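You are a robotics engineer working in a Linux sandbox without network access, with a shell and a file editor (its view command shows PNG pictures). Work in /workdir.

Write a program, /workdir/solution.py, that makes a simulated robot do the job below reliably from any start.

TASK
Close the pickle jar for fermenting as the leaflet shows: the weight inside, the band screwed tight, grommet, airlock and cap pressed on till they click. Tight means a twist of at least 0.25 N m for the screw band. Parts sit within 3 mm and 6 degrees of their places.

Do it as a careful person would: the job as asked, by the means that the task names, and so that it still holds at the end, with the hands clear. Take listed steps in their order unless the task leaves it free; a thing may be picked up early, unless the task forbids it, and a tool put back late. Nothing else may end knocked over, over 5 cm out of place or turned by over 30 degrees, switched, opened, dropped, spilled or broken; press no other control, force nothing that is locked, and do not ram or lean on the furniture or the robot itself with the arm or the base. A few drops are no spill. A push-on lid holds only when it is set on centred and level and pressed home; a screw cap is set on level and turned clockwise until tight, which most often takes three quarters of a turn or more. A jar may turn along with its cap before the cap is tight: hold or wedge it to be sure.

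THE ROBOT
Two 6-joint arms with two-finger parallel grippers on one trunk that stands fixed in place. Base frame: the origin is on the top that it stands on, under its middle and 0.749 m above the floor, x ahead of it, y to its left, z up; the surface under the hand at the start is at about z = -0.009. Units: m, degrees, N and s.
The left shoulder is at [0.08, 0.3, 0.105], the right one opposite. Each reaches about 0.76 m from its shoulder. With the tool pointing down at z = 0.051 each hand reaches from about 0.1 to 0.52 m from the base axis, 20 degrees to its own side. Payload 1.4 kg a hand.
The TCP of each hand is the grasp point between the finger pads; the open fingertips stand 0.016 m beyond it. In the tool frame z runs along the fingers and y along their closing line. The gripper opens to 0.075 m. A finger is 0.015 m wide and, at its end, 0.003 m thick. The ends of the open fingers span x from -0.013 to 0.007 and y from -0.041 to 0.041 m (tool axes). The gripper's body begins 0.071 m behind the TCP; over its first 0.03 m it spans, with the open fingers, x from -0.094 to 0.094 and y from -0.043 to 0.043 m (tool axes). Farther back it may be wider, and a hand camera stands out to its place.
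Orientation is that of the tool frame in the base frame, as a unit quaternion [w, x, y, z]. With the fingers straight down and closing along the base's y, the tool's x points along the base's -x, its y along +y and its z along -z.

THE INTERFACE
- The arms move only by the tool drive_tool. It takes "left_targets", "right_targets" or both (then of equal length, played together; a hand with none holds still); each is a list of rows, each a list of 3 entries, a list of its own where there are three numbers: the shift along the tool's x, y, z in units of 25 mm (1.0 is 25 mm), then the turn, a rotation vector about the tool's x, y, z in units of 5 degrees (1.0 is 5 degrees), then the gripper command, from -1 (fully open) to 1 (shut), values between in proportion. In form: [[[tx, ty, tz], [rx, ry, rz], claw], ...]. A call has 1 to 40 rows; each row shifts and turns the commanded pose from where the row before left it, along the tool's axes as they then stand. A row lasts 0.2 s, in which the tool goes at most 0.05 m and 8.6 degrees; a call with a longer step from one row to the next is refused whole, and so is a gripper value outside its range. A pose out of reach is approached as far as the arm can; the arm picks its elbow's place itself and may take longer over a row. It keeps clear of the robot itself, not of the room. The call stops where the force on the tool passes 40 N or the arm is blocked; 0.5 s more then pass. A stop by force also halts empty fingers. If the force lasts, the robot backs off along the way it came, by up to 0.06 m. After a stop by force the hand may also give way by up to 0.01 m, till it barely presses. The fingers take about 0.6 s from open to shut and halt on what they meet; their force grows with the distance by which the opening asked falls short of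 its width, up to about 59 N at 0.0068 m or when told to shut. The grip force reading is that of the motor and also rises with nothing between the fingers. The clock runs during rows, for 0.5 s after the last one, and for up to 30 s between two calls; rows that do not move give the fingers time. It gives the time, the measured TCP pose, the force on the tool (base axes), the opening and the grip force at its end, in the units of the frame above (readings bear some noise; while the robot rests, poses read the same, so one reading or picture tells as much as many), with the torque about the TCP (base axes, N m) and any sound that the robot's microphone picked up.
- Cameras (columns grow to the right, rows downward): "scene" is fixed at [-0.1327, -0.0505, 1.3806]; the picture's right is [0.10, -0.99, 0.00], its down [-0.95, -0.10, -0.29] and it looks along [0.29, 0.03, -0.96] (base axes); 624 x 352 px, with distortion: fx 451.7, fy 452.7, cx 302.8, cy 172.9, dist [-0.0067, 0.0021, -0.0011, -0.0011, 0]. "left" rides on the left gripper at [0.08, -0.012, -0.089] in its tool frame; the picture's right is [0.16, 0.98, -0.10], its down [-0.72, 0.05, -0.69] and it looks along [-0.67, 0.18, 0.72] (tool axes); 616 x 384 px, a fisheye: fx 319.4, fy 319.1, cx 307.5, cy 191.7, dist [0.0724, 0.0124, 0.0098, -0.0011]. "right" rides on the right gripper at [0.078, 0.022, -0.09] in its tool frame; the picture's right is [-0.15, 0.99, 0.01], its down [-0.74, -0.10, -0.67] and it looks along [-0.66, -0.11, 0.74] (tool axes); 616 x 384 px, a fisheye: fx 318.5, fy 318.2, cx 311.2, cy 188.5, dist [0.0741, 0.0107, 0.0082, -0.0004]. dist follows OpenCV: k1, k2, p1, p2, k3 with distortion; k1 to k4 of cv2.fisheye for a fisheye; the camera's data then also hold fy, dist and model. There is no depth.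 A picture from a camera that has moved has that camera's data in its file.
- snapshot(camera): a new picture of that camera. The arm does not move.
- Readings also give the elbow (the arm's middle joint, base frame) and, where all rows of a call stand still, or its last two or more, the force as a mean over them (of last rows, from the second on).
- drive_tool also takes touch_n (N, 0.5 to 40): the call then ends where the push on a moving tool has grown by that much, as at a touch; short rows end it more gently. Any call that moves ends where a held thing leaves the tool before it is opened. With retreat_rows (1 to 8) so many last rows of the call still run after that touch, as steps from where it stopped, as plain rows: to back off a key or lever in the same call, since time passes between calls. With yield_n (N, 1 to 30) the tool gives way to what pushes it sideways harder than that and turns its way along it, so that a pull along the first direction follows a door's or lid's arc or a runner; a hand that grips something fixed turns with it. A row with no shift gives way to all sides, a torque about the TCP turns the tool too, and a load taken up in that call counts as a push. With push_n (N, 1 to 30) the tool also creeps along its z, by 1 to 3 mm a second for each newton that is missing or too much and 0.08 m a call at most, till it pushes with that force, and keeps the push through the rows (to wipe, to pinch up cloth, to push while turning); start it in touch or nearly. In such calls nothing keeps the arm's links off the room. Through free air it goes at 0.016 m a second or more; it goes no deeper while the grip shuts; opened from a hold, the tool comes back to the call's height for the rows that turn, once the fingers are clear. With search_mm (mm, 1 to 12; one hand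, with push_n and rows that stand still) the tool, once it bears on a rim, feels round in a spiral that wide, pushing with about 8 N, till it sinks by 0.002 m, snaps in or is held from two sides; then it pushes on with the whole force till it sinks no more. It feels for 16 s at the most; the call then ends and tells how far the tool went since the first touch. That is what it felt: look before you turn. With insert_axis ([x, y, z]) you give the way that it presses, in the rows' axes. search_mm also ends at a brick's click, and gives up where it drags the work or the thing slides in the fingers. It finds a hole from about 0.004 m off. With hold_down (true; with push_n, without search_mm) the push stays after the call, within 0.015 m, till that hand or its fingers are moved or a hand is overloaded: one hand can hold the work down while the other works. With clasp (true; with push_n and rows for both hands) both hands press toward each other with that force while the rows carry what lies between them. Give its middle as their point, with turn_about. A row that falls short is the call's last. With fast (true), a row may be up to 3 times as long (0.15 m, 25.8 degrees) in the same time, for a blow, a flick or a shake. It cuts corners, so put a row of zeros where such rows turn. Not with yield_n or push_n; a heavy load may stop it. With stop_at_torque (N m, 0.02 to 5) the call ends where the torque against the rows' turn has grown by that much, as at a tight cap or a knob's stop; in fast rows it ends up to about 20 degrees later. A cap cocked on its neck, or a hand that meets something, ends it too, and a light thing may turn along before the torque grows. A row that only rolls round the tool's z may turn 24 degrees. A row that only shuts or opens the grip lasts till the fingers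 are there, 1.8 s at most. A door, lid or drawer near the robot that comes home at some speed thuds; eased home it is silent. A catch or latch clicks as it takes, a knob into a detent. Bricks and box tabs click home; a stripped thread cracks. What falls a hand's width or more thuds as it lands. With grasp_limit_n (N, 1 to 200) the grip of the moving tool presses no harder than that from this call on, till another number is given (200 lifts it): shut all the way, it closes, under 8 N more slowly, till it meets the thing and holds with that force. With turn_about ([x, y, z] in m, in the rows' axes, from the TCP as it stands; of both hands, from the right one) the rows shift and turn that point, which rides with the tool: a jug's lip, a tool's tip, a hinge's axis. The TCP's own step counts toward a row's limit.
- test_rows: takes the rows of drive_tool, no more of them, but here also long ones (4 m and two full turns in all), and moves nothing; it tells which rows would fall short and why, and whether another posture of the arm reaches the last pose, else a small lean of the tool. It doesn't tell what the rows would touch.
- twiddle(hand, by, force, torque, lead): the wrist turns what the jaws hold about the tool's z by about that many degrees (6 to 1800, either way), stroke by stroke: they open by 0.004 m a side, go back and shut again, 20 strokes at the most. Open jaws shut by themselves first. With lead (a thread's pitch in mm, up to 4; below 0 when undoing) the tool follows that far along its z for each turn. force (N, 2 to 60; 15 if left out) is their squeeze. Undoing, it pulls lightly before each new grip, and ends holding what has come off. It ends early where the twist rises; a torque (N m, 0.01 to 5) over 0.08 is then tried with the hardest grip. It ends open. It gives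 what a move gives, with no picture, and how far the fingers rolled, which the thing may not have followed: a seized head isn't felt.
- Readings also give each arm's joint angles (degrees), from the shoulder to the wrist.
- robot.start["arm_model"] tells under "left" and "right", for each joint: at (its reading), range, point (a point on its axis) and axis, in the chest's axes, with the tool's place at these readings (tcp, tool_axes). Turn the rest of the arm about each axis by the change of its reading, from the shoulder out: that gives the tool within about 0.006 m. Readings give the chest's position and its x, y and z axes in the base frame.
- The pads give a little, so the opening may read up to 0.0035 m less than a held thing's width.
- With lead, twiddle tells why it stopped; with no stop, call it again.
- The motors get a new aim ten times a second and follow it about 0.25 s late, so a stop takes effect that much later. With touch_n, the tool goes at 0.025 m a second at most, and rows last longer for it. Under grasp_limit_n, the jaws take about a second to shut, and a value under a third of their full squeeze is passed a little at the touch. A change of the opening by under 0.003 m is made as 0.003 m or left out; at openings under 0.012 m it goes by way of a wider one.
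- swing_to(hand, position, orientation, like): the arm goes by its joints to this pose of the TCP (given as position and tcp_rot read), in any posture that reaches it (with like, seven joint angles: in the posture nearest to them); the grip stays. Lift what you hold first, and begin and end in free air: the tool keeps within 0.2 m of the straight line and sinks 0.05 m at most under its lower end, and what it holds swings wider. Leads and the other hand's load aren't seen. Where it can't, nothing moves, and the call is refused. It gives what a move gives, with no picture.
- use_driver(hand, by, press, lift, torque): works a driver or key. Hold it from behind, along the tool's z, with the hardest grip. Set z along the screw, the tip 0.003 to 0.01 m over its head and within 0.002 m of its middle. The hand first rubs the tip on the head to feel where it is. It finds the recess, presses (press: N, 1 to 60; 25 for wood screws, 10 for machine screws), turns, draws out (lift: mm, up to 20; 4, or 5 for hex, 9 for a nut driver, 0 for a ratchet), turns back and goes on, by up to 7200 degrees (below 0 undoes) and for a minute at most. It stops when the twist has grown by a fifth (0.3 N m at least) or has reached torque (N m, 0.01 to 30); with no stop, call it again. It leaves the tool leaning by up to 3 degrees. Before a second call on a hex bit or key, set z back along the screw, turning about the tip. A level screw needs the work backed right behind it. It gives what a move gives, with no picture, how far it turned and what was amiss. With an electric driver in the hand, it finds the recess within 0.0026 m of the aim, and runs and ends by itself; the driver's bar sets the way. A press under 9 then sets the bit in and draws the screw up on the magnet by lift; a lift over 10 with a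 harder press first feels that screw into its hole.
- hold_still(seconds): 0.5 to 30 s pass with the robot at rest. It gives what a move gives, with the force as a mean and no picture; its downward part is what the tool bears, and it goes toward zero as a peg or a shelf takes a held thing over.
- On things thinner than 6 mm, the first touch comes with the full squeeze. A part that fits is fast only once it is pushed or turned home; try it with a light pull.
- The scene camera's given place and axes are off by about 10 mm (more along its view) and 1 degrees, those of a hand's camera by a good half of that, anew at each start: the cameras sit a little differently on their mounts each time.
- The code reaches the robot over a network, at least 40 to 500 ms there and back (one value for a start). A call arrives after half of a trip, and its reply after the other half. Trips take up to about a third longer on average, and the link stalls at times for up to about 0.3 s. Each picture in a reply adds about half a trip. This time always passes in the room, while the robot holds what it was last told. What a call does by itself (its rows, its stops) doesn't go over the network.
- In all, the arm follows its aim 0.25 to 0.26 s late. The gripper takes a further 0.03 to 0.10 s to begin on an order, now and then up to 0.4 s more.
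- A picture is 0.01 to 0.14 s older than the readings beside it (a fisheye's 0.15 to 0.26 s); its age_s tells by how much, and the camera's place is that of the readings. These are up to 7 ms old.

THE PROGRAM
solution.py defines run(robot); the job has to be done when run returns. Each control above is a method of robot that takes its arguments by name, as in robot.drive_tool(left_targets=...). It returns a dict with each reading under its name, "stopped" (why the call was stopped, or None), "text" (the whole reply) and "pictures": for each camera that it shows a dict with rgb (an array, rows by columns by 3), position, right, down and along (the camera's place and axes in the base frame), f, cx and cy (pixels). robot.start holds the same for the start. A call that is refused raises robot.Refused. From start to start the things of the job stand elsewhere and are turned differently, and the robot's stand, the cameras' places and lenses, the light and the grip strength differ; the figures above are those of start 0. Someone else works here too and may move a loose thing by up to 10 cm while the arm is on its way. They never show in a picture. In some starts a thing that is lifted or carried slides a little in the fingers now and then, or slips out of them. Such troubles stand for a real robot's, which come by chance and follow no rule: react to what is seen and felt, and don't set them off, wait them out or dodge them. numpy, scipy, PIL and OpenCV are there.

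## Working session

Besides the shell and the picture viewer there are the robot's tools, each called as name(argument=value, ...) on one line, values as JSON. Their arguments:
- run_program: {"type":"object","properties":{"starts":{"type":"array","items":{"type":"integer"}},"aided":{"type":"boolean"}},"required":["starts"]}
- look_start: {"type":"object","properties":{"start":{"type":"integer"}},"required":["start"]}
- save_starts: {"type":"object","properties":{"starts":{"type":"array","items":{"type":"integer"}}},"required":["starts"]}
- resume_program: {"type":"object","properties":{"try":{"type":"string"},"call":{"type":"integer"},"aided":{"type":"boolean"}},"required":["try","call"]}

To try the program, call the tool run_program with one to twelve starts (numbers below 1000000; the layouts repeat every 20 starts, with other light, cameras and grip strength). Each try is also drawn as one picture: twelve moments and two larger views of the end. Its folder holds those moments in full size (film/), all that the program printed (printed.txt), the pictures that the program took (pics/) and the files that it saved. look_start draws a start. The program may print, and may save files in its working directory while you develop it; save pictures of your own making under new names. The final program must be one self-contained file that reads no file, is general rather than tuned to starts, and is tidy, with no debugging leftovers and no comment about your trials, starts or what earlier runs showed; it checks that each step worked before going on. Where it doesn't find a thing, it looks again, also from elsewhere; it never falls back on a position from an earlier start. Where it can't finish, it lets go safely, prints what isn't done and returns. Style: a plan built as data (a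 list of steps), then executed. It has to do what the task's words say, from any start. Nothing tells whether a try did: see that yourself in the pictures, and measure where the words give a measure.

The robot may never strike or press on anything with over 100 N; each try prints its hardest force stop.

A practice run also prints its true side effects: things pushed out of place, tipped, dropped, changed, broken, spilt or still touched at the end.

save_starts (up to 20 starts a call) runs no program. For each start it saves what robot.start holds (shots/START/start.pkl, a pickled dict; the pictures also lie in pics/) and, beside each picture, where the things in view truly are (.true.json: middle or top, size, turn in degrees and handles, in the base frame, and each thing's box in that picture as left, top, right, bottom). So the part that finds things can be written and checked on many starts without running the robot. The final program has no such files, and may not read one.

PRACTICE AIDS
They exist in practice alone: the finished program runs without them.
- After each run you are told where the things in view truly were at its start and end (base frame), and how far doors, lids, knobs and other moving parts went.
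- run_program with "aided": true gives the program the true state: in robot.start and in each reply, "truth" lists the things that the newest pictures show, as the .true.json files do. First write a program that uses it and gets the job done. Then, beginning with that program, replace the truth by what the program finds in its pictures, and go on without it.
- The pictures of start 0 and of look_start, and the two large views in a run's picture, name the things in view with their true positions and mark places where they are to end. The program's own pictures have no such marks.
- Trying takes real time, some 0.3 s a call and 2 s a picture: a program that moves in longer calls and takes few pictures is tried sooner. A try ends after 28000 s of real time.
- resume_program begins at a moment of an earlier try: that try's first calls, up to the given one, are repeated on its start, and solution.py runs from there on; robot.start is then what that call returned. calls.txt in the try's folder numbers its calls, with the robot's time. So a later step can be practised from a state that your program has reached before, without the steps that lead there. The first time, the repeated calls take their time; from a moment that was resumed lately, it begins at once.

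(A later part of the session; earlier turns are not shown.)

```bash
cd /workdir && cat src/s4_world.py src/s5_arm.py
```

```text
# ---------------------------------------------------------------- the things of the job

@dataclass(frozen=True)
class Grip:
    """How a part is held. tip is the fingertips' height over its foot, offset their distance from its axis."""
    tip: float
    width: float
    opening: float
    force: float
    offset: float = 0.0


@dataclass(eq=False)
class Part:
    """A part: colour is its range of redness, blueness and lightness; it can lie at the inclinations rests."""
    name: str
    shape: Turned
    colour: list
    rests: tuple
    grip: Grip
    seat: float = 0.0
    proof: float = 0.3


JAR = Part('jar', Turned.from_millimetres(
    [(0, 0), (39, 0), (39, 80), (22, 98), (0, 98)], [(22.5, 98), (42.2, 80), (42, 0)],
    [(27.2, 106, 27.2, 124), (42, 8, 42.3, 80), (39, 80, 22.5, 98), (42.2, 80, 26, 104), (39.1, 8, 39.1, 80)]),
    [(-0.15, 0.12), (-0.9, -0.24), (-0.9, 0.4)], (0,), Grip(0.108, 0.054, 0.075, 200), proof=0.13)
WEIGHT = Part('glass weight', Turned.from_millimetres(
    [(0, 0), (21.3, 0), (21.3, 10), (7, 10), (7, 23), (0, 23)], [(21.3, 10), (21.1, 0.4), (6.9, 23.2), (7, 10.5)],
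    [(21.4, 0, 21.4, 10), (7, 10, 7, 23)]),
    [(-0.32, -0.09), (-0.2, 0.06), (-0.6, 0.4)], (0, 138), Grip(0.014, 0.014, 0.034, 30), seat=0.098, proof=0.14)
RING = Part('sealing ring', Turned.from_millimetres(
    [(20.1, 0), (23, 0), (23, 5), (27.1, 5), (27.1, 8), (20.1, 8)],
    [(27.1, 8), (20.1, 8), (27.1, 5), (20.1, 0), (23, 0)], [(27.1, 5, 27.1, 8)]),
    [(0.25, 1.3), (-0.9, 0.4), (-0.7, 0.7)], (0, 180), Grip(0.0025, 0.007, 0.024, 20, 0.0236), seat=0.119)
LID = Part('vented lid', Turned.from_millimetres(
    [(6.9, 6), (16.5, 6), (16.5, 0), (19.2, 0), (19.2, 6), (27.1, 6), (27.1, 9), (6.9, 9)],
    [(27.1, 9), (6.9, 9), (27.1, 6), (6.9, 6), (19.2, 0)], [(27.1, 6, 27.1, 9)]),
    [(-0.15, 0.07), (-0.03, 0.25), (0.05, 1.2)], (0, 180), Grip(0.004, 0.054, 0.074, 25), seat=0.121)
BAND = Part('screw band', Turned.from_millimetres(
    [(28, 0), (30.7, 0), (30.4, 20), (22.1, 20), (22.1, 17.5), (28, 17.5)],
    [(30.3, 20), (22.1, 20), (22.1, 17.5), (30.7, 0), (28, 0)], [(30.8, 0, 30.8, 20)]),
    [(0.05, 0.45), (-1.5, -0.3), (-0.9, 0.7)], (0, 90, 180), Grip(0.008, 0.061, 0.075, 200), seat=0.112)
GROMMET = Part('grommet', Turned.from_millimetres(
    [(4.5, 0), (6.4, 0), (6.4, 6), (11, 6), (11, 14), (4.5, 14)], [(11, 14), (11, 6.3), (6.4, 0), (4.5, 14), (4.5, 0)],
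    [(11, 6, 11, 14), (6.4, 0, 6.4, 6)]),
    [(-0.2, 0.2), (-0.25, 0.3), (-3.0, -0.6)], (0, 52, 90, 180), Grip(0.008, 0.022, 0.042, 12), seat=0.124, proof=0.22)
AIRLOCK = Part('airlock', Turned.from_millimetres(
    [(0, 13.5), (15, 13.5), (15, 58), (0, 58)], [(16, 59), (13, 58.6), (16, 13.3), (4.2, 0)],
    [(16, 13, 16, 59), (4.2, 0, 4.2, 13)]),
    [(-0.11, 0.05), (-0.06, 0.2), (-0.55, 0.3)], (0, 90, 180), Grip(0.032, 0.032, 0.054, 40), seat=0.125, proof=0.14)
FLOAT = Part('airlock float', Turned.from_millimetres(
    [(0, 28), (8.5, 28), (8.5, 0), (10.4, 0), (10.4, 30), (0, 30)], [(10.4, 30), (10.3, 0), (8.5, 0)],
    [(10.3, 0, 10.4, 30)]),
    [(-1.5, -0.18), (0.26, 1.2), (-0.8, 0.6)], (0, 90, 180), Grip(0.022, 0.021, 0.042, 15), seat=0.149, proof=0.2)
CAP = Part('airlock cap', Turned.from_millimetres(
    [(0, 8), (16.5, 8), (16.5, 0), (19.3, 0), (19.3, 12), (0, 12)], [(19.3, 12), (19.1, 0), (16.5, 0)],
    [(19.2, 0, 19.3, 12)]),
    [(0.22, 2.5), (-0.8, 1.2), (-0.8, 0.7)], (0, 90, 180), Grip(0.004, 0.039, 0.060, 30), seat=0.175)
PARTS = [JAR, BAND, LID, RING, CAP, FLOAT, WEIGHT, GROMMET, AIRLOCK]

SOCKET, SOCKET_SIZE = np.array([0.12, 0.05, 0.0]), np.array([0.016, 0.016, 0.017])
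LEAFLET_FACE = np.array([(-0.21, 0, 0.004), (0.21, 0, 0.004), (0.21, 0.149, 0.267), (-0.21, 0.149, 0.267)])
LEAFLET_BOX, LEAFLET_NORMAL = np.array([0.21, 0.097, 0.267]), np.array([0, -0.866, 0.5])
# The robot's fixed pieces as boxes (middle, half size): the arms' foot plates, the mast's foot and its pole.
FIXTURES = np.array([[(0.06, 0.3, 0), (0.045, 0.115, 0.025)], [(0.06, -0.3, 0), (0.045, 0.115, 0.025)],
                     [(0, 0, 0), (0.058, 0.035, 0.06)], [(0, 0, 0), (0.035, 0.058, 0.06)],
                     [(0, 0, 0), (0.046, 0.046, 0.1)], [(-0.05, 0, 0.35), (0.075, 0.03, 0.25)]])


def spot_leaflet(views, board):
    """The pose of the leaflet, which stands on the table behind the board."""
    face = Wire(list(zip(LEAFLET_FACE, np.roll(LEAFLET_FACE, 1, 0))), 0.02)
    places = board.to_world(grid(spread(0.45, 0.008), np.arange(0.12, 0.35, 0.008), [0])) * FLAT
    views = [copy(view) for view in views]
    for view in views:
        width = 0.006 / view.pixel_size(view.eye * FLAT)
        view.soft_grain = blurred(view.grain, width) - blurred(view.grain, 3 * width)
    found = [pose for axes in about(UP, spread(14, 2) * DEG) @ board.axes
             for pose in best_shifts(views, face, Pose((board.place - BOARD_SIZE) * UP, axes), places, 2)]
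    return best_of(fit(views, face, pose, [0.02, 0.02, MM], [1e-3, 1e-3, 3 * DEG], (8, 5, 3, 2))
                   for pose in sorted(found, key=lambda pose: -pose.support)[:8])


class World:
    """What is known of the table: board, leaflet, where the parts are and which of them are on the jar."""

    def __init__(self, views):
        self.board = calibrate(views, spot_board(views))
        for view in views:
            anchor(view, self.board)
        balance_colours(views, self.board)
        self.table = self.board.place[2] - BOARD_SIZE[2]
        self.leaflet = spot_leaflet(views, self.board)
        self.poses, self.fitted = {}, []

    def note(self, part, pose, strictness=1.0):
        """Keeps a pose of a part if the pictures bear it out, and tells whether they do."""
        if pose.support > strictness * part.proof:
            self.poses[part] = pose
        return self.poses.get(part) is pose

    def beyond_board(self, points):
        return box_distance(self.board.to_own(points)[..., :2], BOARD_SIZE[:2] / 2)

    def ground(self, points):
        return self.table + BOARD_SIZE[2] * (self.beyond_board(points) < 0)

    def shape(self, part):
        """The shape of a part; the jar's includes what has been fitted to it."""
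        if part is JAR and self.fitted:
            return Turned.stacked([(each.shape, each.seat) for each in [JAR] + self.fitted])
        return part.shape

    def seat_shape(self):
        """What shows best where the next part has to go: the parts that close the jar, or else the jar."""
        if len(self.fitted) > 1:
            return Turned.stacked([(part.shape, part.seat) for part in self.fitted[1:]])
        return Turned(self.shape(JAR).sections, JAR.shape.rims, JAR.shape.walls)

    def room(self, points, radii, ignore=(), ground_weight=1):
        """The least gap between sets of spheres and the things on the table."""
        on_board, on_leaflet = self.board.to_own(points), self.leaflet.to_own(points)
        ground = np.minimum(points[..., 2] - self.table, box_distance(on_board + BOARD_SIZE * UP / 2, BOARD_SIZE / 2))
        leaflet = np.maximum(box_distance(on_leaflet - LEAFLET_BOX * LEFT, LEAFLET_BOX), on_leaflet @ LEAFLET_NORMAL)
        gaps = [leaflet - 8 * MM, box_distance(on_board - SOCKET, SOCKET_SIZE)]
        gaps += [box_distance(points - middle, half) for middle, half in FIXTURES]
        gaps += [self.shape(part).distance(pose.to_own(points)) for part, pose in self.poses.items()
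                 if part not in ignore]
        return np.minimum(np.min(gaps, 0) - radii, ground_weight * (ground - radii) if ground_weight else 1).min(-1)

    def resting(self, shape, spot, axis):
        """The pose of a shape that is lowered on to the ground with its middle over a spot."""
        pose = Pose(spot - shape.middle * axis, frame(axis))
        hull = pose.to_world(shape.hull)
        hull = np.vstack([hull, (hull + np.roll(hull, 4, 0)) / 2, (hull + np.roll(hull, 6, 0)) / 2])
        return Pose(pose.place + (self.ground(hull) - hull[:, 2]).max() * UP, pose.axes)

    def ways_to_rest(self, part, spot):
        """Poses in which a part could lie at a spot, the upright one first."""
        if part is AIRLOCK and norm(self.board.to_own(spot)[:2] - SOCKET[:2]) < 0.015:
            return [Pose(self.board.to_world(SOCKET) + 4 * MM * UP, np.eye(3))]
        axes = np.vstack([np.cos(slope) * UP + np.sin(slope) * heading(np.arange(0, 360, 15 if rest % 180 else 360) * DEG)
                          for rest, slope in zip(part.rests, np.radians(part.rests))])
        if abs(self.beyond_board(spot)) < part.shape.radius + 5 * MM:
            out = unit(self.beyond_board(spot + MM * np.eye(3)) - self.beyond_board(spot))
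            tipped = about(np.cross(UP, out), np.arange(8, 60, 8) * DEG)
            axes = np.vstack([axes] + [tipped @ axis for axis in axes if abs(axis[2]) > 0.99])
        return [self.resting(part.shape, spot, axis) for axis in axes]

    def likely_spots(self, views, part):
        """Places where the views show a patch of a part's colour and size, or its top rim."""
        chart, shape = Chart(2 * MM), part.shape
        offsets = chart.offsets(shape.radius + 0.014)
        reach, (rim_radius, rim_height) = norm(offsets), shape.rims[0]
        inside = (reach < shape.radius) & (reach > shape.sections[0][:, 0].min() - 3 * MM)
        outside = (reach > shape.radius + 4 * MM) & (reach < shape.radius + 0.014)
        rim = abs(reach - rim_radius) < 2 * MM
        points = chart.points + along(blurred(self.ground(chart.points), 3) + rim_height, UP)
        colour = grain = weight = 0
        for view in views:
            pixels = view.project(points)
            shown = sample(view.clear, pixels) * np.minimum(1, MM / view.pixel_size(points))
            colour += shown * view.likeness(pixels, part.colour)
            grain += along(shown, grain_of(sample(view.image, pixels)))
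            weight += shown
        colour, grain = colour / (weight + 0.3), along(1 / (weight + 0.3), grain)
        patch = filtered(colour, inside / inside.sum())
        circle = sum(filtered(grain[..., i], rim * wave(2 * bearing(offsets))) for i, wave in enumerate((np.cos, np.sin)))
        spots = [self.board.to_world(SOCKET) * FLAT] if part is AIRLOCK else []
        for scores in (circle * patch, patch - filtered(colour, outside / outside.sum())):
            spots += [spot for spot, _ in chart.peaks(scores, 2, 2 * shape.radius)
                      if all(norm(spot - other) > 6 * MM for other in spots)]
        return spots

    def match(self, views, part, guesses, reach):
        """The best fit of a part near any of the guesses, of which the first is the likeliest.

        Its support counts both edges and colour.
        """
        shape, middle = self.shape(part), guesses[0].at(part.shape.middle)
        views = [view for view in views if view.sees(guesses[0].to_world(shape.core)).mean() > 0.4]
        views = sorted(views, key=lambda view: view.pixel_size(middle))[:5]
        if not views:
            return Pose(guesses[0].place, guesses[0].axes)
        steps = spread(reach, max(reach / 9, 2 * views[0].pixel_size(middle)))
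        shifts = grid(steps, steps, [-3 * MM, 0, 3 * MM])
        first, *others = (best_shifts(views, shape, guess, shifts, 1)[0] for guess in guesses)
        found = [fit(views, shape, start, [2 * MM, 2 * MM, MM], 3 * DEG, (3, 2, 2), shape.middle)
                 for start in [first] + sorted(others, key=lambda pose: -pose.support)[:4]]
        for pose in found:
            core = [view.project(pose.to_world(part.shape.core)) for view in views]
            shown = np.array([sample(view.clear, pixels) for view, pixels in zip(views, core)])
            alike = np.array([view.likeness(pixels, part.colour) for view, pixels in zip(views, core)])
            pose.support *= min(1, 1.5 * (shown * alike).sum() / (shown.sum() + 1)) * (1 if pose is found[0] else 0.92)
        return best_of(found)

    def search(self, views, part):
        """The best match of a part anywhere on the table that other things do not hide."""
        others = [pose.to_world(self.shape(other).hull) for other, pose in self.poses.items() if other is not part]
        views = [view.without(*others) for view in views]
        fixed = [self.leaflet.to_world(LEAFLET_FACE)] + [middle + half * CUBE for middle, half in FIXTURES]
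        open_views = [view.without(*fixed, *view.arms) for view in views]
        return best_of(self.match(views, part, self.ways_to_rest(part, spot), 0.012)
                       for spot in self.likely_spots(open_views, part))


# ---------------------------------------------------------------- moving an arm

class Setback(Exception):
    """An attempt went wrong in a way that another attempt may put right."""


def stepped(a, b, count):
    return [a + (b - a) * (i + 1) / count for i in range(count)]


class Arm:
    """One arm. The poses that it is given are true ones; its model turns them into commands."""
    WRIST_GIVE = np.array([0, 0, 0, 0.1, 0.1, 0])  # radians for each newton metre

    def __init__(self, robot, side):
        self.robot, self.side, self.sign = robot, side, 1 if side == 'left' else -1
        self.note(robot.start)
        linkage = Linkage(robot.start['arm_model'][side], np.array(robot.start['chest position']))
        self.model = ArmModel(linkage, self.reading, View(robot.start['pictures'][side]), self.width)
        self.aim, self.trim, self.adrift, self.opening = self.reading, np.zeros(6), True, FULL_OPENING
        self.load = self.hold = None
        self.sounds = ''

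    def note(self, reply):
        axes = Rotation.from_quat(np.roll(reply[f'{self.side}_tcp_rot'], -1)).as_matrix()
        self.reading = Pose(np.array(reply[f'{self.side}_position']), axes)
        self.force = np.array(reply.get(f'{self.side}_mean force', reply[f'{self.side}_force']))
        self.moment = np.array(reply[f'{self.side}_moment'])
        self.width = reply[f'{self.side}_gripper_width']

    @property
    def joints(self):
        return self.model.linkage.joints(self.reading.place, self.reading.axes)

    @property
    def tool(self):
        return self.model.true(self.reading)

    @property
    def held(self):
        """Where the part in the hand is."""
        return self.tool.carrying(self.hold)

    def slack(self, pose):
        return self.model.linkage.slack(self.model.joints(pose))

    def bearing_to(self, point):
        return bearing(point - self.model.linkage.base)

    def look(self):
        return self.model.view(self.robot.snapshot(camera=self.side)['pictures'][self.side], self.width)

    def spheres(self, joints, opening):
        """Middles and radii of spheres that cover the hand, its load and the arm, in that order."""
        hand = [(*point, 0.024) for point in grid([-0.072, -0.040, -0.005], spread(0.072, 0.036), [-0.09])]
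        hand += [(*self.model.mount.place, 0.026), (0.03, 0, -0.13, 0.02), (-0.044, 0, -0.125, 0.04)]
        for near, far in zip(FINGER_SECTIONS, FINGER_SECTIONS[1:]):
            for front, _, _, back in stepped(far, near, 4):
                radius = back[1] / 2
                hand += [(x, side * (opening / 2 + radius), front[2] - 1.5 * MM, radius)
                         for side in (1, -1) for x in np.linspace(front[0] + radius, back[0] - radius, 3)]
        if self.load:
            hand += [(*point, 0) for point in self.hold.to_world(self.load.shape.hull[::2])]
        hand, tool, chain = np.array(hand), self.model.pose(joints), self.model.skeleton(joints)
        shares = np.array([3, 2.5, 2, 1.8, 1.6, 1.4, 1.2, 1, 0.8, 0.6, 0.4])
        links = np.maximum(0, 1 - abs(shares[:, None] - np.arange(4))) @ chain
        middles = tool.place[..., None, :] + hand[:, :3] @ np.swapaxes(tool.axes, -1, -2)
        return np.concatenate([middles, links], -2), np.r_[hand[:, 3], [0.045] * len(shares)]

    def own_room(self, joints, middles, radii):
        """The least gap between the hand's spheres and the arm's own base and upper arm."""
        middles, radii = middles[:, radii < 0.045], radii[radii < 0.045]
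        chain = self.model.skeleton(joints)[:, :, None]
        gaps = []
        for a, b, radius in ((self.model.linkage.base, chain[:, 0], 0.06), (chain[:, 0], chain[:, 1], 0.05)):
            share = np.clip(dot(middles - a, b - a) / dot(b - a, b - a), 0, 1)
            gaps.append(norm(middles - a - along(share, b - a)) - radius - radii)
        return np.min(gaps, (0, 2))

    def within_reach(self, pose):
        """A pose, pitched up as far as the arm needs in order to reach it."""
        pitched = pose.turned(about(heading(self.model.joints(pose)[0] - np.pi / 2), np.arange(60) * DEG), pose.place)
        return pitched[np.argmax(self.slack(pitched) > 2 * DEG)]

    def posture(self, degrees):
        return np.radians(degrees) * [self.sign, 1, 1, 1, self.sign, self.sign]

    def raised(self, joints, height, reach):
        """A posture like the given one, with the tool at least that high and at most that far out."""
        tool = self.model.pose(joints)
        out = (tool.place - self.model.linkage.base) * FLAT
        shift = max(0, height - tool.place[2]) * UP - max(0, norm(out) - reach) * heading(joints[0])
        tool = self.within_reach(tool.shifted(shift))
        return self.model.joints(tool) if shift.any() and self.slack(tool) > 0 else joints

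    def path(self, postures):
        """Joint angles, one set for each row, that lead through the postures."""
        rows = []
        for a, b in zip(postures, postures[1:]):
            places, axes = self.model.linkage.pose(np.array([a] + stepped(a, b, 10)))
            turns = norm(turn_vector(np.swapaxes(axes[:-1], 1, 2) @ axes[1:]))
            count = 10 * max(norm(np.diff(places, axis=0)).max() / 0.025, turns.max() / (7 * DEG))
            rows += stepped(a, b, int(count + 0.99))
        return np.array(rows or postures[-1:])

    def drive(self, aims, **options):
        """Commands a series of poses as they are read. Returns why it stopped early, if it did."""
        claw = 1 - 2 * min(self.opening / FULL_OPENING, 1)
        for first in range(0, len(aims), 40):
            chunk = aims[first:first + 40]
            steps = [after.seen_from(before) for before, after in zip([self.aim] + chunk, chunk)]
            rows = [[(step.place / 0.025).tolist(), (turn_vector(step.axes) / (5 * DEG)).tolist(), claw]
                    for step in steps]
            try:
                reply = self.robot.drive_tool(**{f'{self.side}_targets': rows}, **options)
            except self.robot.Refused as refusal:
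                raise Setback(f'a move was refused: {refusal}') from refusal
            self.note(reply)
            self.aim = chunk[-1]
            self.sounds += str(reply.get('heard') or '')
            stop = reply['stopped'] or next((key for key in reply if 'out of reach' in key), None)
            if stop:
                self.aim, self.trim, self.adrift = self.reading, np.zeros(6), True
                if 'left the tool' in stop:
                    raise Setback('a part slipped out of the fingers')
                return stop
        return None

    def command(self, target, push=0.0):
        """The aim for a true pose, allowing for how the wrist gives under a downward push."""
        joints = self.model.joints(target)
        levers = (self.model.pose(joints + 1e-4 * np.eye(6)).place - self.model.pose(joints).place)[:, 2] / 1e-4
        return Pose(*self.model.linkage.pose(joints + self.trim - push * levers * self.WRIST_GIVE))

    def line_to(self, aim, pace):
        step = aim.seen_from(self.aim)
        whole = np.r_[step.place, turn_vector(step.axes)]
        count = 1 + int(max(norm(whole[:3]) / pace, norm(whole[3:]) / (5 * DEG)))
        return [self.aim.carrying(Pose(way[:3], turn(way[3:]))) for way in stepped(0, whole, count)]

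    def move(self, target, pace=0.012, push=0.0, **options):
        """Goes straight to a pose, by at most pace in each row."""
        if self.slack(target) < -2 * DEG:
            raise Setback('a pose is out of reach')
        aims = self.line_to(self.command(target, push), pace)
        return self.drive(aims + aims[-1:] * 2, **options)

    def settle(self, target, tolerance=0.6 * MM, pace=0.012):
        """Goes to a pose in free air and takes out what the soft joints fall short by."""
        for _ in range(4):
            if self.move(target, pace) or norm(self.tool.place - target.place) > 0.015:
                raise Setback('the hand met something on its way')
            miss = self.tool.seen_from(target)
            if norm(miss.place) < tolerance and norm(turn_vector(miss.axes)) < 1.5 * DEG:
                return
            self.trim += 0.8 * (self.model.joints(target) - self.joints)

    def follow(self, path):
        """Goes along a path of joint angles through free air."""
        if self.adrift:
            self.aim, self.adrift = self.reading, False
            quaternion = np.roll(Rotation.from_matrix(self.aim.axes).as_quat(), 1)
            with suppress(self.robot.Refused):
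                self.robot.swing_to(hand=self.side, position=self.aim.place.tolist(), orientation=quaternion.tolist())
        self.trim = np.zeros(6)
        aims = Pose(*self.model.linkage.pose(path))
        if self.drive(self.line_to(aims[0], 0.04) + [aims[i] for i in [*range(1, len(path)), -1, -1]]):
            raise Setback('the arm was stopped on its way')

    def set_fingers(self, opening, force=None):
        self.opening = opening
        self.drive([self.aim] * 2, **({'grasp_limit_n': force} if force else {}))
```

```bash
cd /workdir && cat src/s6_cell.py
```

```text
# ---------------------------------------------------------------- planning and looking

# Joint angles of the left arm in degrees; the right arm mirrors them.
PARKED = (45, 114, -88, 9, 0, 0)
SURVEY = [(28, 106, -85, 0, -42, -83), (-15, 106, -85, 0, -42, -83), (-15, 110, -87, -7, 0, 0),
          (-52, 112, -88, -2, 0, 0), (-62, 106, -85, 0, 42, 83)]
FINGERTIP = np.array([-1, 0, 16]) * MM
YAWS = np.arange(-180, 180, 7.5) * DEG


def upright(place):
    return Pose(place, np.eye(3))


class Workcell:
    """Both arms and the scene camera, with the moves and looks that every skill is made of."""

    def __init__(self, robot):
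        self.robot, self.scene_camera, self.world = robot, FixedCamera(), None
        self.arms = [Arm(robot, 'left'), Arm(robot, 'right')]

    def other(self, arm):
        return self.arms[arm is self.arms[0]]

    def look(self, arm=None):
        """A view from an arm's camera, or from the scene camera."""
        view = arm.look() if arm else View(self.robot.snapshot(camera='scene')['pictures']['scene'], self.scene_camera)
        view.arms = [body for each in self.arms
                     for body in each.model.bodies(each.joints, each.width)[:2 if each is arm else None]]
        return view

    def room(self, arm, joints, opening=None, ignore=(), ground_weight=1, berth=0.01):
        """The least gap that an arm leaves at each of several postures."""
        middles, radii = arm.spheres(joints, max(arm.width, arm.opening) if opening is None else opening)
        other = self.other(arm)
        others, other_radii = other.spheres(other.joints, other.width)
        between = [((cdist(points, others) - other_radii).min(1) - radii).min() - berth for points in middles]
        return np.min([self.world.room(middles, radii, ignore, ground_weight),
                       arm.own_room(joints, middles, radii), between], 0)

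    def route(self, arm, goal):
        """The lowest path of joint angles to a goal that keeps clear of everything, or None."""
        ends = np.array([arm.joints, goal])
        if not self.world:
            return arm.path(ends)
        wanted, best, best_room = min(0.015, self.room(arm, ends).min() - MM), None, -np.inf
        for height, reach in [(-1, 1), *product(np.arange(0.08, 0.37, 0.035), (1, 0.26, 0.2))]:
            raised = [arm.raised(joints, height, 1) for joints in ends]
            drawn_in = [arm.raised(joints, height, reach) for joints in ends]
            path = arm.path([ends[0], raised[0], *drawn_in, raised[1], ends[1]])
            room = self.room(arm, path).min()
            if room > wanted:
                return path
            if room > best_room:
                best, best_room = path, room
        return best if best_room > min(3 * MM, wanted - 2 * MM) else None

    def travel(self, arm, goal):
        path = self.route(arm, goal)
        if self.world and (path is None or self.room(arm, goal[None]) < self.room(arm, goal[None], berth=-1).clip(max=0.02)):
            self.park(self.other(arm))
            path = self.route(arm, goal)
        if path is None:
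            raise Setback('there is no free way for the arm')
        arm.follow(path)

    def park(self, arm):
        goal = arm.posture(PARKED)
        if abs(goal - arm.joints).max() > 5 * DEG:
            path = self.route(arm, goal)
            if path is None:
                raise Setback('there is no free way to park the arm')
            arm.follow(path)

    def best_posture(self, arm, tools, costs, rate):
        """The index and the cost of the best of an array of tool poses; rate gives more costs for those in reach."""
        joints = arm.model.joints(tools)
        slack = arm.model.linkage.slack(joints)
        costs = costs + abs(joints[:, 4]) + 0.7 * abs(joints[:, 5]) + 3 * np.maximum(0, 8 * DEG - slack)
        usable = np.flatnonzero((slack > 2 * DEG) & np.isfinite(costs))
        if not len(usable):
            return 0, np.inf
        costs = costs[usable] + rate(tools[usable], joints[usable])
        return usable[costs.argmin()], costs.min()

    def watch(self, arm, point, beside=None):
        """Aims an empty hand's camera at a point between its open fingers, across the view of the other hand."""
        yaws, pitches, distances = grid(YAWS[::2], np.arange(-5, 40, 8) * DEG, np.arange(0.19, 0.36, 0.03)).T
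        axes, eye = hand_axes(yaws, pitches), arm.model.mount.place
        rays = apply(axes, unit(0.03 * UP - eye))
        tools = Pose(point - along(distances, rays) - apply(axes, eye), axes)
        other = self.other(arm)
        costs = 20 * distances
        if beside:
            costs += 4 * dot(rays, unit(point - other.model.camera_on(other.tool).place)) ** 2
        others, radii = other.spheres(other.joints, other.width)

        def rate(poses, joints):
            lines = point + along(np.arange(0.04, 0.18, 0.02)[:, None], unit(poses.place + apply(poses.axes, eye) - point))
            hidden = (cdist(lines.reshape(-1, 3), others) - radii).reshape(len(lines), len(joints), -1).min((0, 2))
            hidden = np.minimum(hidden, self.world.room(np.swapaxes(lines[1:], 0, 1), 0))
            cramped = self.room(arm, joints, FULL_OPENING, berth=0.025) < 0.012
            return np.where(cramped, np.inf, 150 * np.maximum(0, 0.02 - hidden) + 0.2 * abs(joints - arm.joints).sum(1))

        index, cost = self.best_posture(arm, tools, costs, rate)
        if np.isfinite(cost):
            arm.opening = FULL_OPENING
            self.travel(arm, arm.model.joints(tools[index]))
        return np.isfinite(cost)

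    def survey(self):
        """Looks over the table from many places, calibrates the arms and finds the parts."""
        for arm in self.arms:
            arm.opening = 0.0
            arm.follow(arm.path([arm.joints, arm.raised(arm.joints, 0.2, 1), arm.raised(arm.joints, 0.27, 0.22),
                                 arm.posture(PARKED)]))
        views = [self.look()]
        for arm in self.arms:
            for posture in SURVEY:
                self.travel(arm, arm.posture(posture))
                views.append(self.look(arm))
            self.park(arm)
        self.world = World(views)
        for part in PARTS:
            self.world.note(part, self.world.search(views, part))

    def find(self, part):
        """Looks for a part, first from where the cameras are and then from elsewhere."""
        self.world.poses.pop(part, None)
        views = [self.look(arm) for arm in (None, *self.arms)]
        if self.world.note(part, self.world.search(views, part), 1.5):
            return
        for arm in self.arms:
            if not arm.load:
                arm.opening = 0.0
                for posture in SURVEY:
                    with suppress(Setback):
                        self.travel(arm, arm.posture(posture))
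                        views.append(self.look(arm))
                self.park(arm)
                if self.world.note(part, self.world.search(views, part), 1.5):
                    return
        if not self.world.note(part, self.world.search(views, part)):
            raise Setback(f'the {part.name} is nowhere to be seen')

    # ------------------------------------------------------------ taking and setting down

    def choose_grip(self, arm, part, pitch_costs, near=0.0):
        """The best tool pose for taking a part, and its cost. Pitches count from the part's axis."""
        pose, grip = self.world.poses[part], part.grip
        yaws, choice = grid(YAWS, range(len(pitch_costs))).T
        pitches, costs = np.reshape(pitch_costs, (-1, 2))[choice.astype(int)].T
        axes = hand_axes(yaws, pitches)
        tools = Pose(pose.place, frame(pose.axis)).carrying(
            Pose(grip.tip * UP - apply(axes, FINGERTIP + arm.sign * grip.offset * LEFT), axes))

        def rate(poses, joints):
            backed = arm.model.joints(poses.shifted(-0.025 * poses.axis))
            room = np.minimum(*(self.room(arm, each, grip.opening, [part], 8) for each in (joints, backed)))
            return np.where(room < MM, np.inf, 300 * np.maximum(0, 0.012 - room) + near * abs(joints - arm.joints).sum(1))

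        index, cost = self.best_posture(arm, tools, costs, rate)
        return cost + 4 * abs(norm((pose.place - arm.model.linkage.base) * FLAT) - 0.3), tools[index]

    def take(self, part, pitch_costs):
        """Picks a part up with the arm that is best placed for it, and returns that arm."""
        world, grip = self.world, part.grip
        offers = {arm: self.choose_grip(arm, part, pitch_costs(arm)) for arm in self.arms if not arm.load}
        arm = min(offers, key=lambda each: offers[each][0])
        cost, tool = offers[arm]
        for _ in range(3):
            if not np.isfinite(cost):
                return None
            arm.opening = grip.opening
            self.travel(arm, arm.model.joints(arm.within_reach(tool.shifted(-0.045 * tool.axis))))
            pose = world.poses.pop(part)
            guesses = world.ways_to_rest(part, pose.at(part.shape.middle)) + [pose]
            if not world.note(part, world.match([self.look(arm)], part, guesses, 0.014)):
                raise Setback(f'the {part.name} is not where it was')
            planned, (cost, tool) = tool, self.choose_grip(arm, part, pitch_costs(arm), near=2)
            if np.isfinite(cost) and norm(turn_vector(tool.seen_from(planned).axes)) < 20 * DEG:
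                break
        else:
            raise Setback(f'the pictures do not agree on how the {part.name} lies')
        arm.settle(tool.shifted(-0.008 * tool.axis), 1.5 * MM)
        arm.settle(tool, MM, pace=4 * MM)
        hold = world.poses.pop(part).seen_from(arm.tool)
        arm.set_fingers(0.0, grip.force)
        if not 0.5 * grip.width < arm.width < grip.width + 0.01:
            raise Setback(f'the fingers did not close on the {part.name}')
        arm.load, arm.hold = part, hold.shifted((arm.sign * grip.offset - hold.at(grip.tip)[1]) * LEFT)
        arm.move(arm.within_reach(tool.shifted(0.016 * UP)), pace=5 * MM)
        arm.move(arm.within_reach(tool.shifted(0.035 * UP)))
        self.check_hold(arm)
        return arm

    def check_hold(self, arm, view=None):
        """Sees how the part sits between the fingers."""
        part, tool = arm.load, arm.tool
        swings = turn(grid(spread(12, 12) if part.grip.offset else [0], spread(16, 8), [0]) * DEG)
        guesses = [arm.held] + [tool.carrying(arm.hold.turned(each, FINGERTIP)) for each in swings]
        seen = sight(view or self.look(arm), part.shape, guesses, 6 * MM, 4 * DEG, part.grip.tip)
        if seen.support > part.proof:
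            arm.hold = seen.seen_from(tool)

    def lower(self, arm, target, force, beyond):
        """Goes down to a pose, or a little beyond it, till a force or a click ends that. Returns the height left."""
        height, push, friction, arm.sounds = (arm.tool.place - target.place)[2], 0.0, None, ''
        while push < force and 'snap' not in arm.sounds and (arm.tool.place - target.place)[2] > -beyond:
            height -= 2 * MM if friction is None or height < 0.012 or push > 3 else 4 * MM
            aim = target.shifted(height * UP)
            if arm.move(aim, push=push):
                break
            friction = arm.force[2] if friction is None else friction
            push = max(0.0, arm.force[2] - friction)
            if push < 3:
                arm.trim += 0.6 * (arm.model.joints(arm.tool.shifted((aim.place - arm.tool.place) * FLAT)) - arm.joints)
        return (arm.tool.place - target.place)[2]

    def let_go(self, arm, target):
        """Eases off any push, opens the fingers and draws the hand back. Notes where the part was left."""
        part, rest = arm.load, target.shifted((arm.tool.place - target.place) * UP)
        self.world.poses[part] = arm.held
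        arm.move(rest)
        arm.load = None
        arm.set_fingers(part.grip.width + 0.009)
        arm.move(arm.within_reach(rest.shifted(0.016 * UP)), pace=6 * MM)
        arm.move(arm.within_reach(rest.shifted(0.016 * UP - 0.03 * rest.axis)))

    def holding_at(self, arm, pose):
        """The tool pose, facing away from the arm's base, that holds its load at a pose."""
        tool = Pose(pose.place, frame(pose.axis)).carrying(upright(np.zeros(3)).seen_from(arm.hold))
        yaw = arm.bearing_to(pose.place) + np.pi / 2 - bearing(tool.axes[:, 1])
        return tool.turned(about(pose.axis, yaw), pose.place)

    def free_spot(self, part, stay=0.0):
        """A level place, clear of other things, that both arms reach well; None if the part's own is nearly as good."""
        world = self.world
        spots = grid(np.arange(0.17, 0.42, 0.01), spread(0.2, 0.01), [0])
        if stay:
            spots = np.vstack([spots, world.poses[part].place * FLAT])
        spots[:, 2] = world.ground(spots)
        room = world.room(spots[:, None] + along([0.005, 0.03, 0.1], UP), part.shape.radius, [part], 0)
        costs = (np.max([norm(spots - arm.model.linkage.base) for arm in self.arms], 0)
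                 + 1.5 * np.maximum(0, 0.07 - room) + (room < 0.015)
                 + (abs(world.beyond_board(spots)) < part.shape.radius + 6 * MM))
        costs[-1] -= stay
        return None if stay and costs.argmin() == len(spots) - 1 else spots[costs.argmin()]

    def set_down(self, arm, spot):
        target = self.holding_at(arm, upright(spot))
        self.travel(arm, arm.model.joints(arm.within_reach(target.shifted(0.03 * UP))))
        arm.settle(target.shifted(8 * MM * UP), 2 * MM)
        self.lower(arm, target, 10 if arm.load is JAR else 5, 8 * MM)
        self.let_go(arm, target)
```

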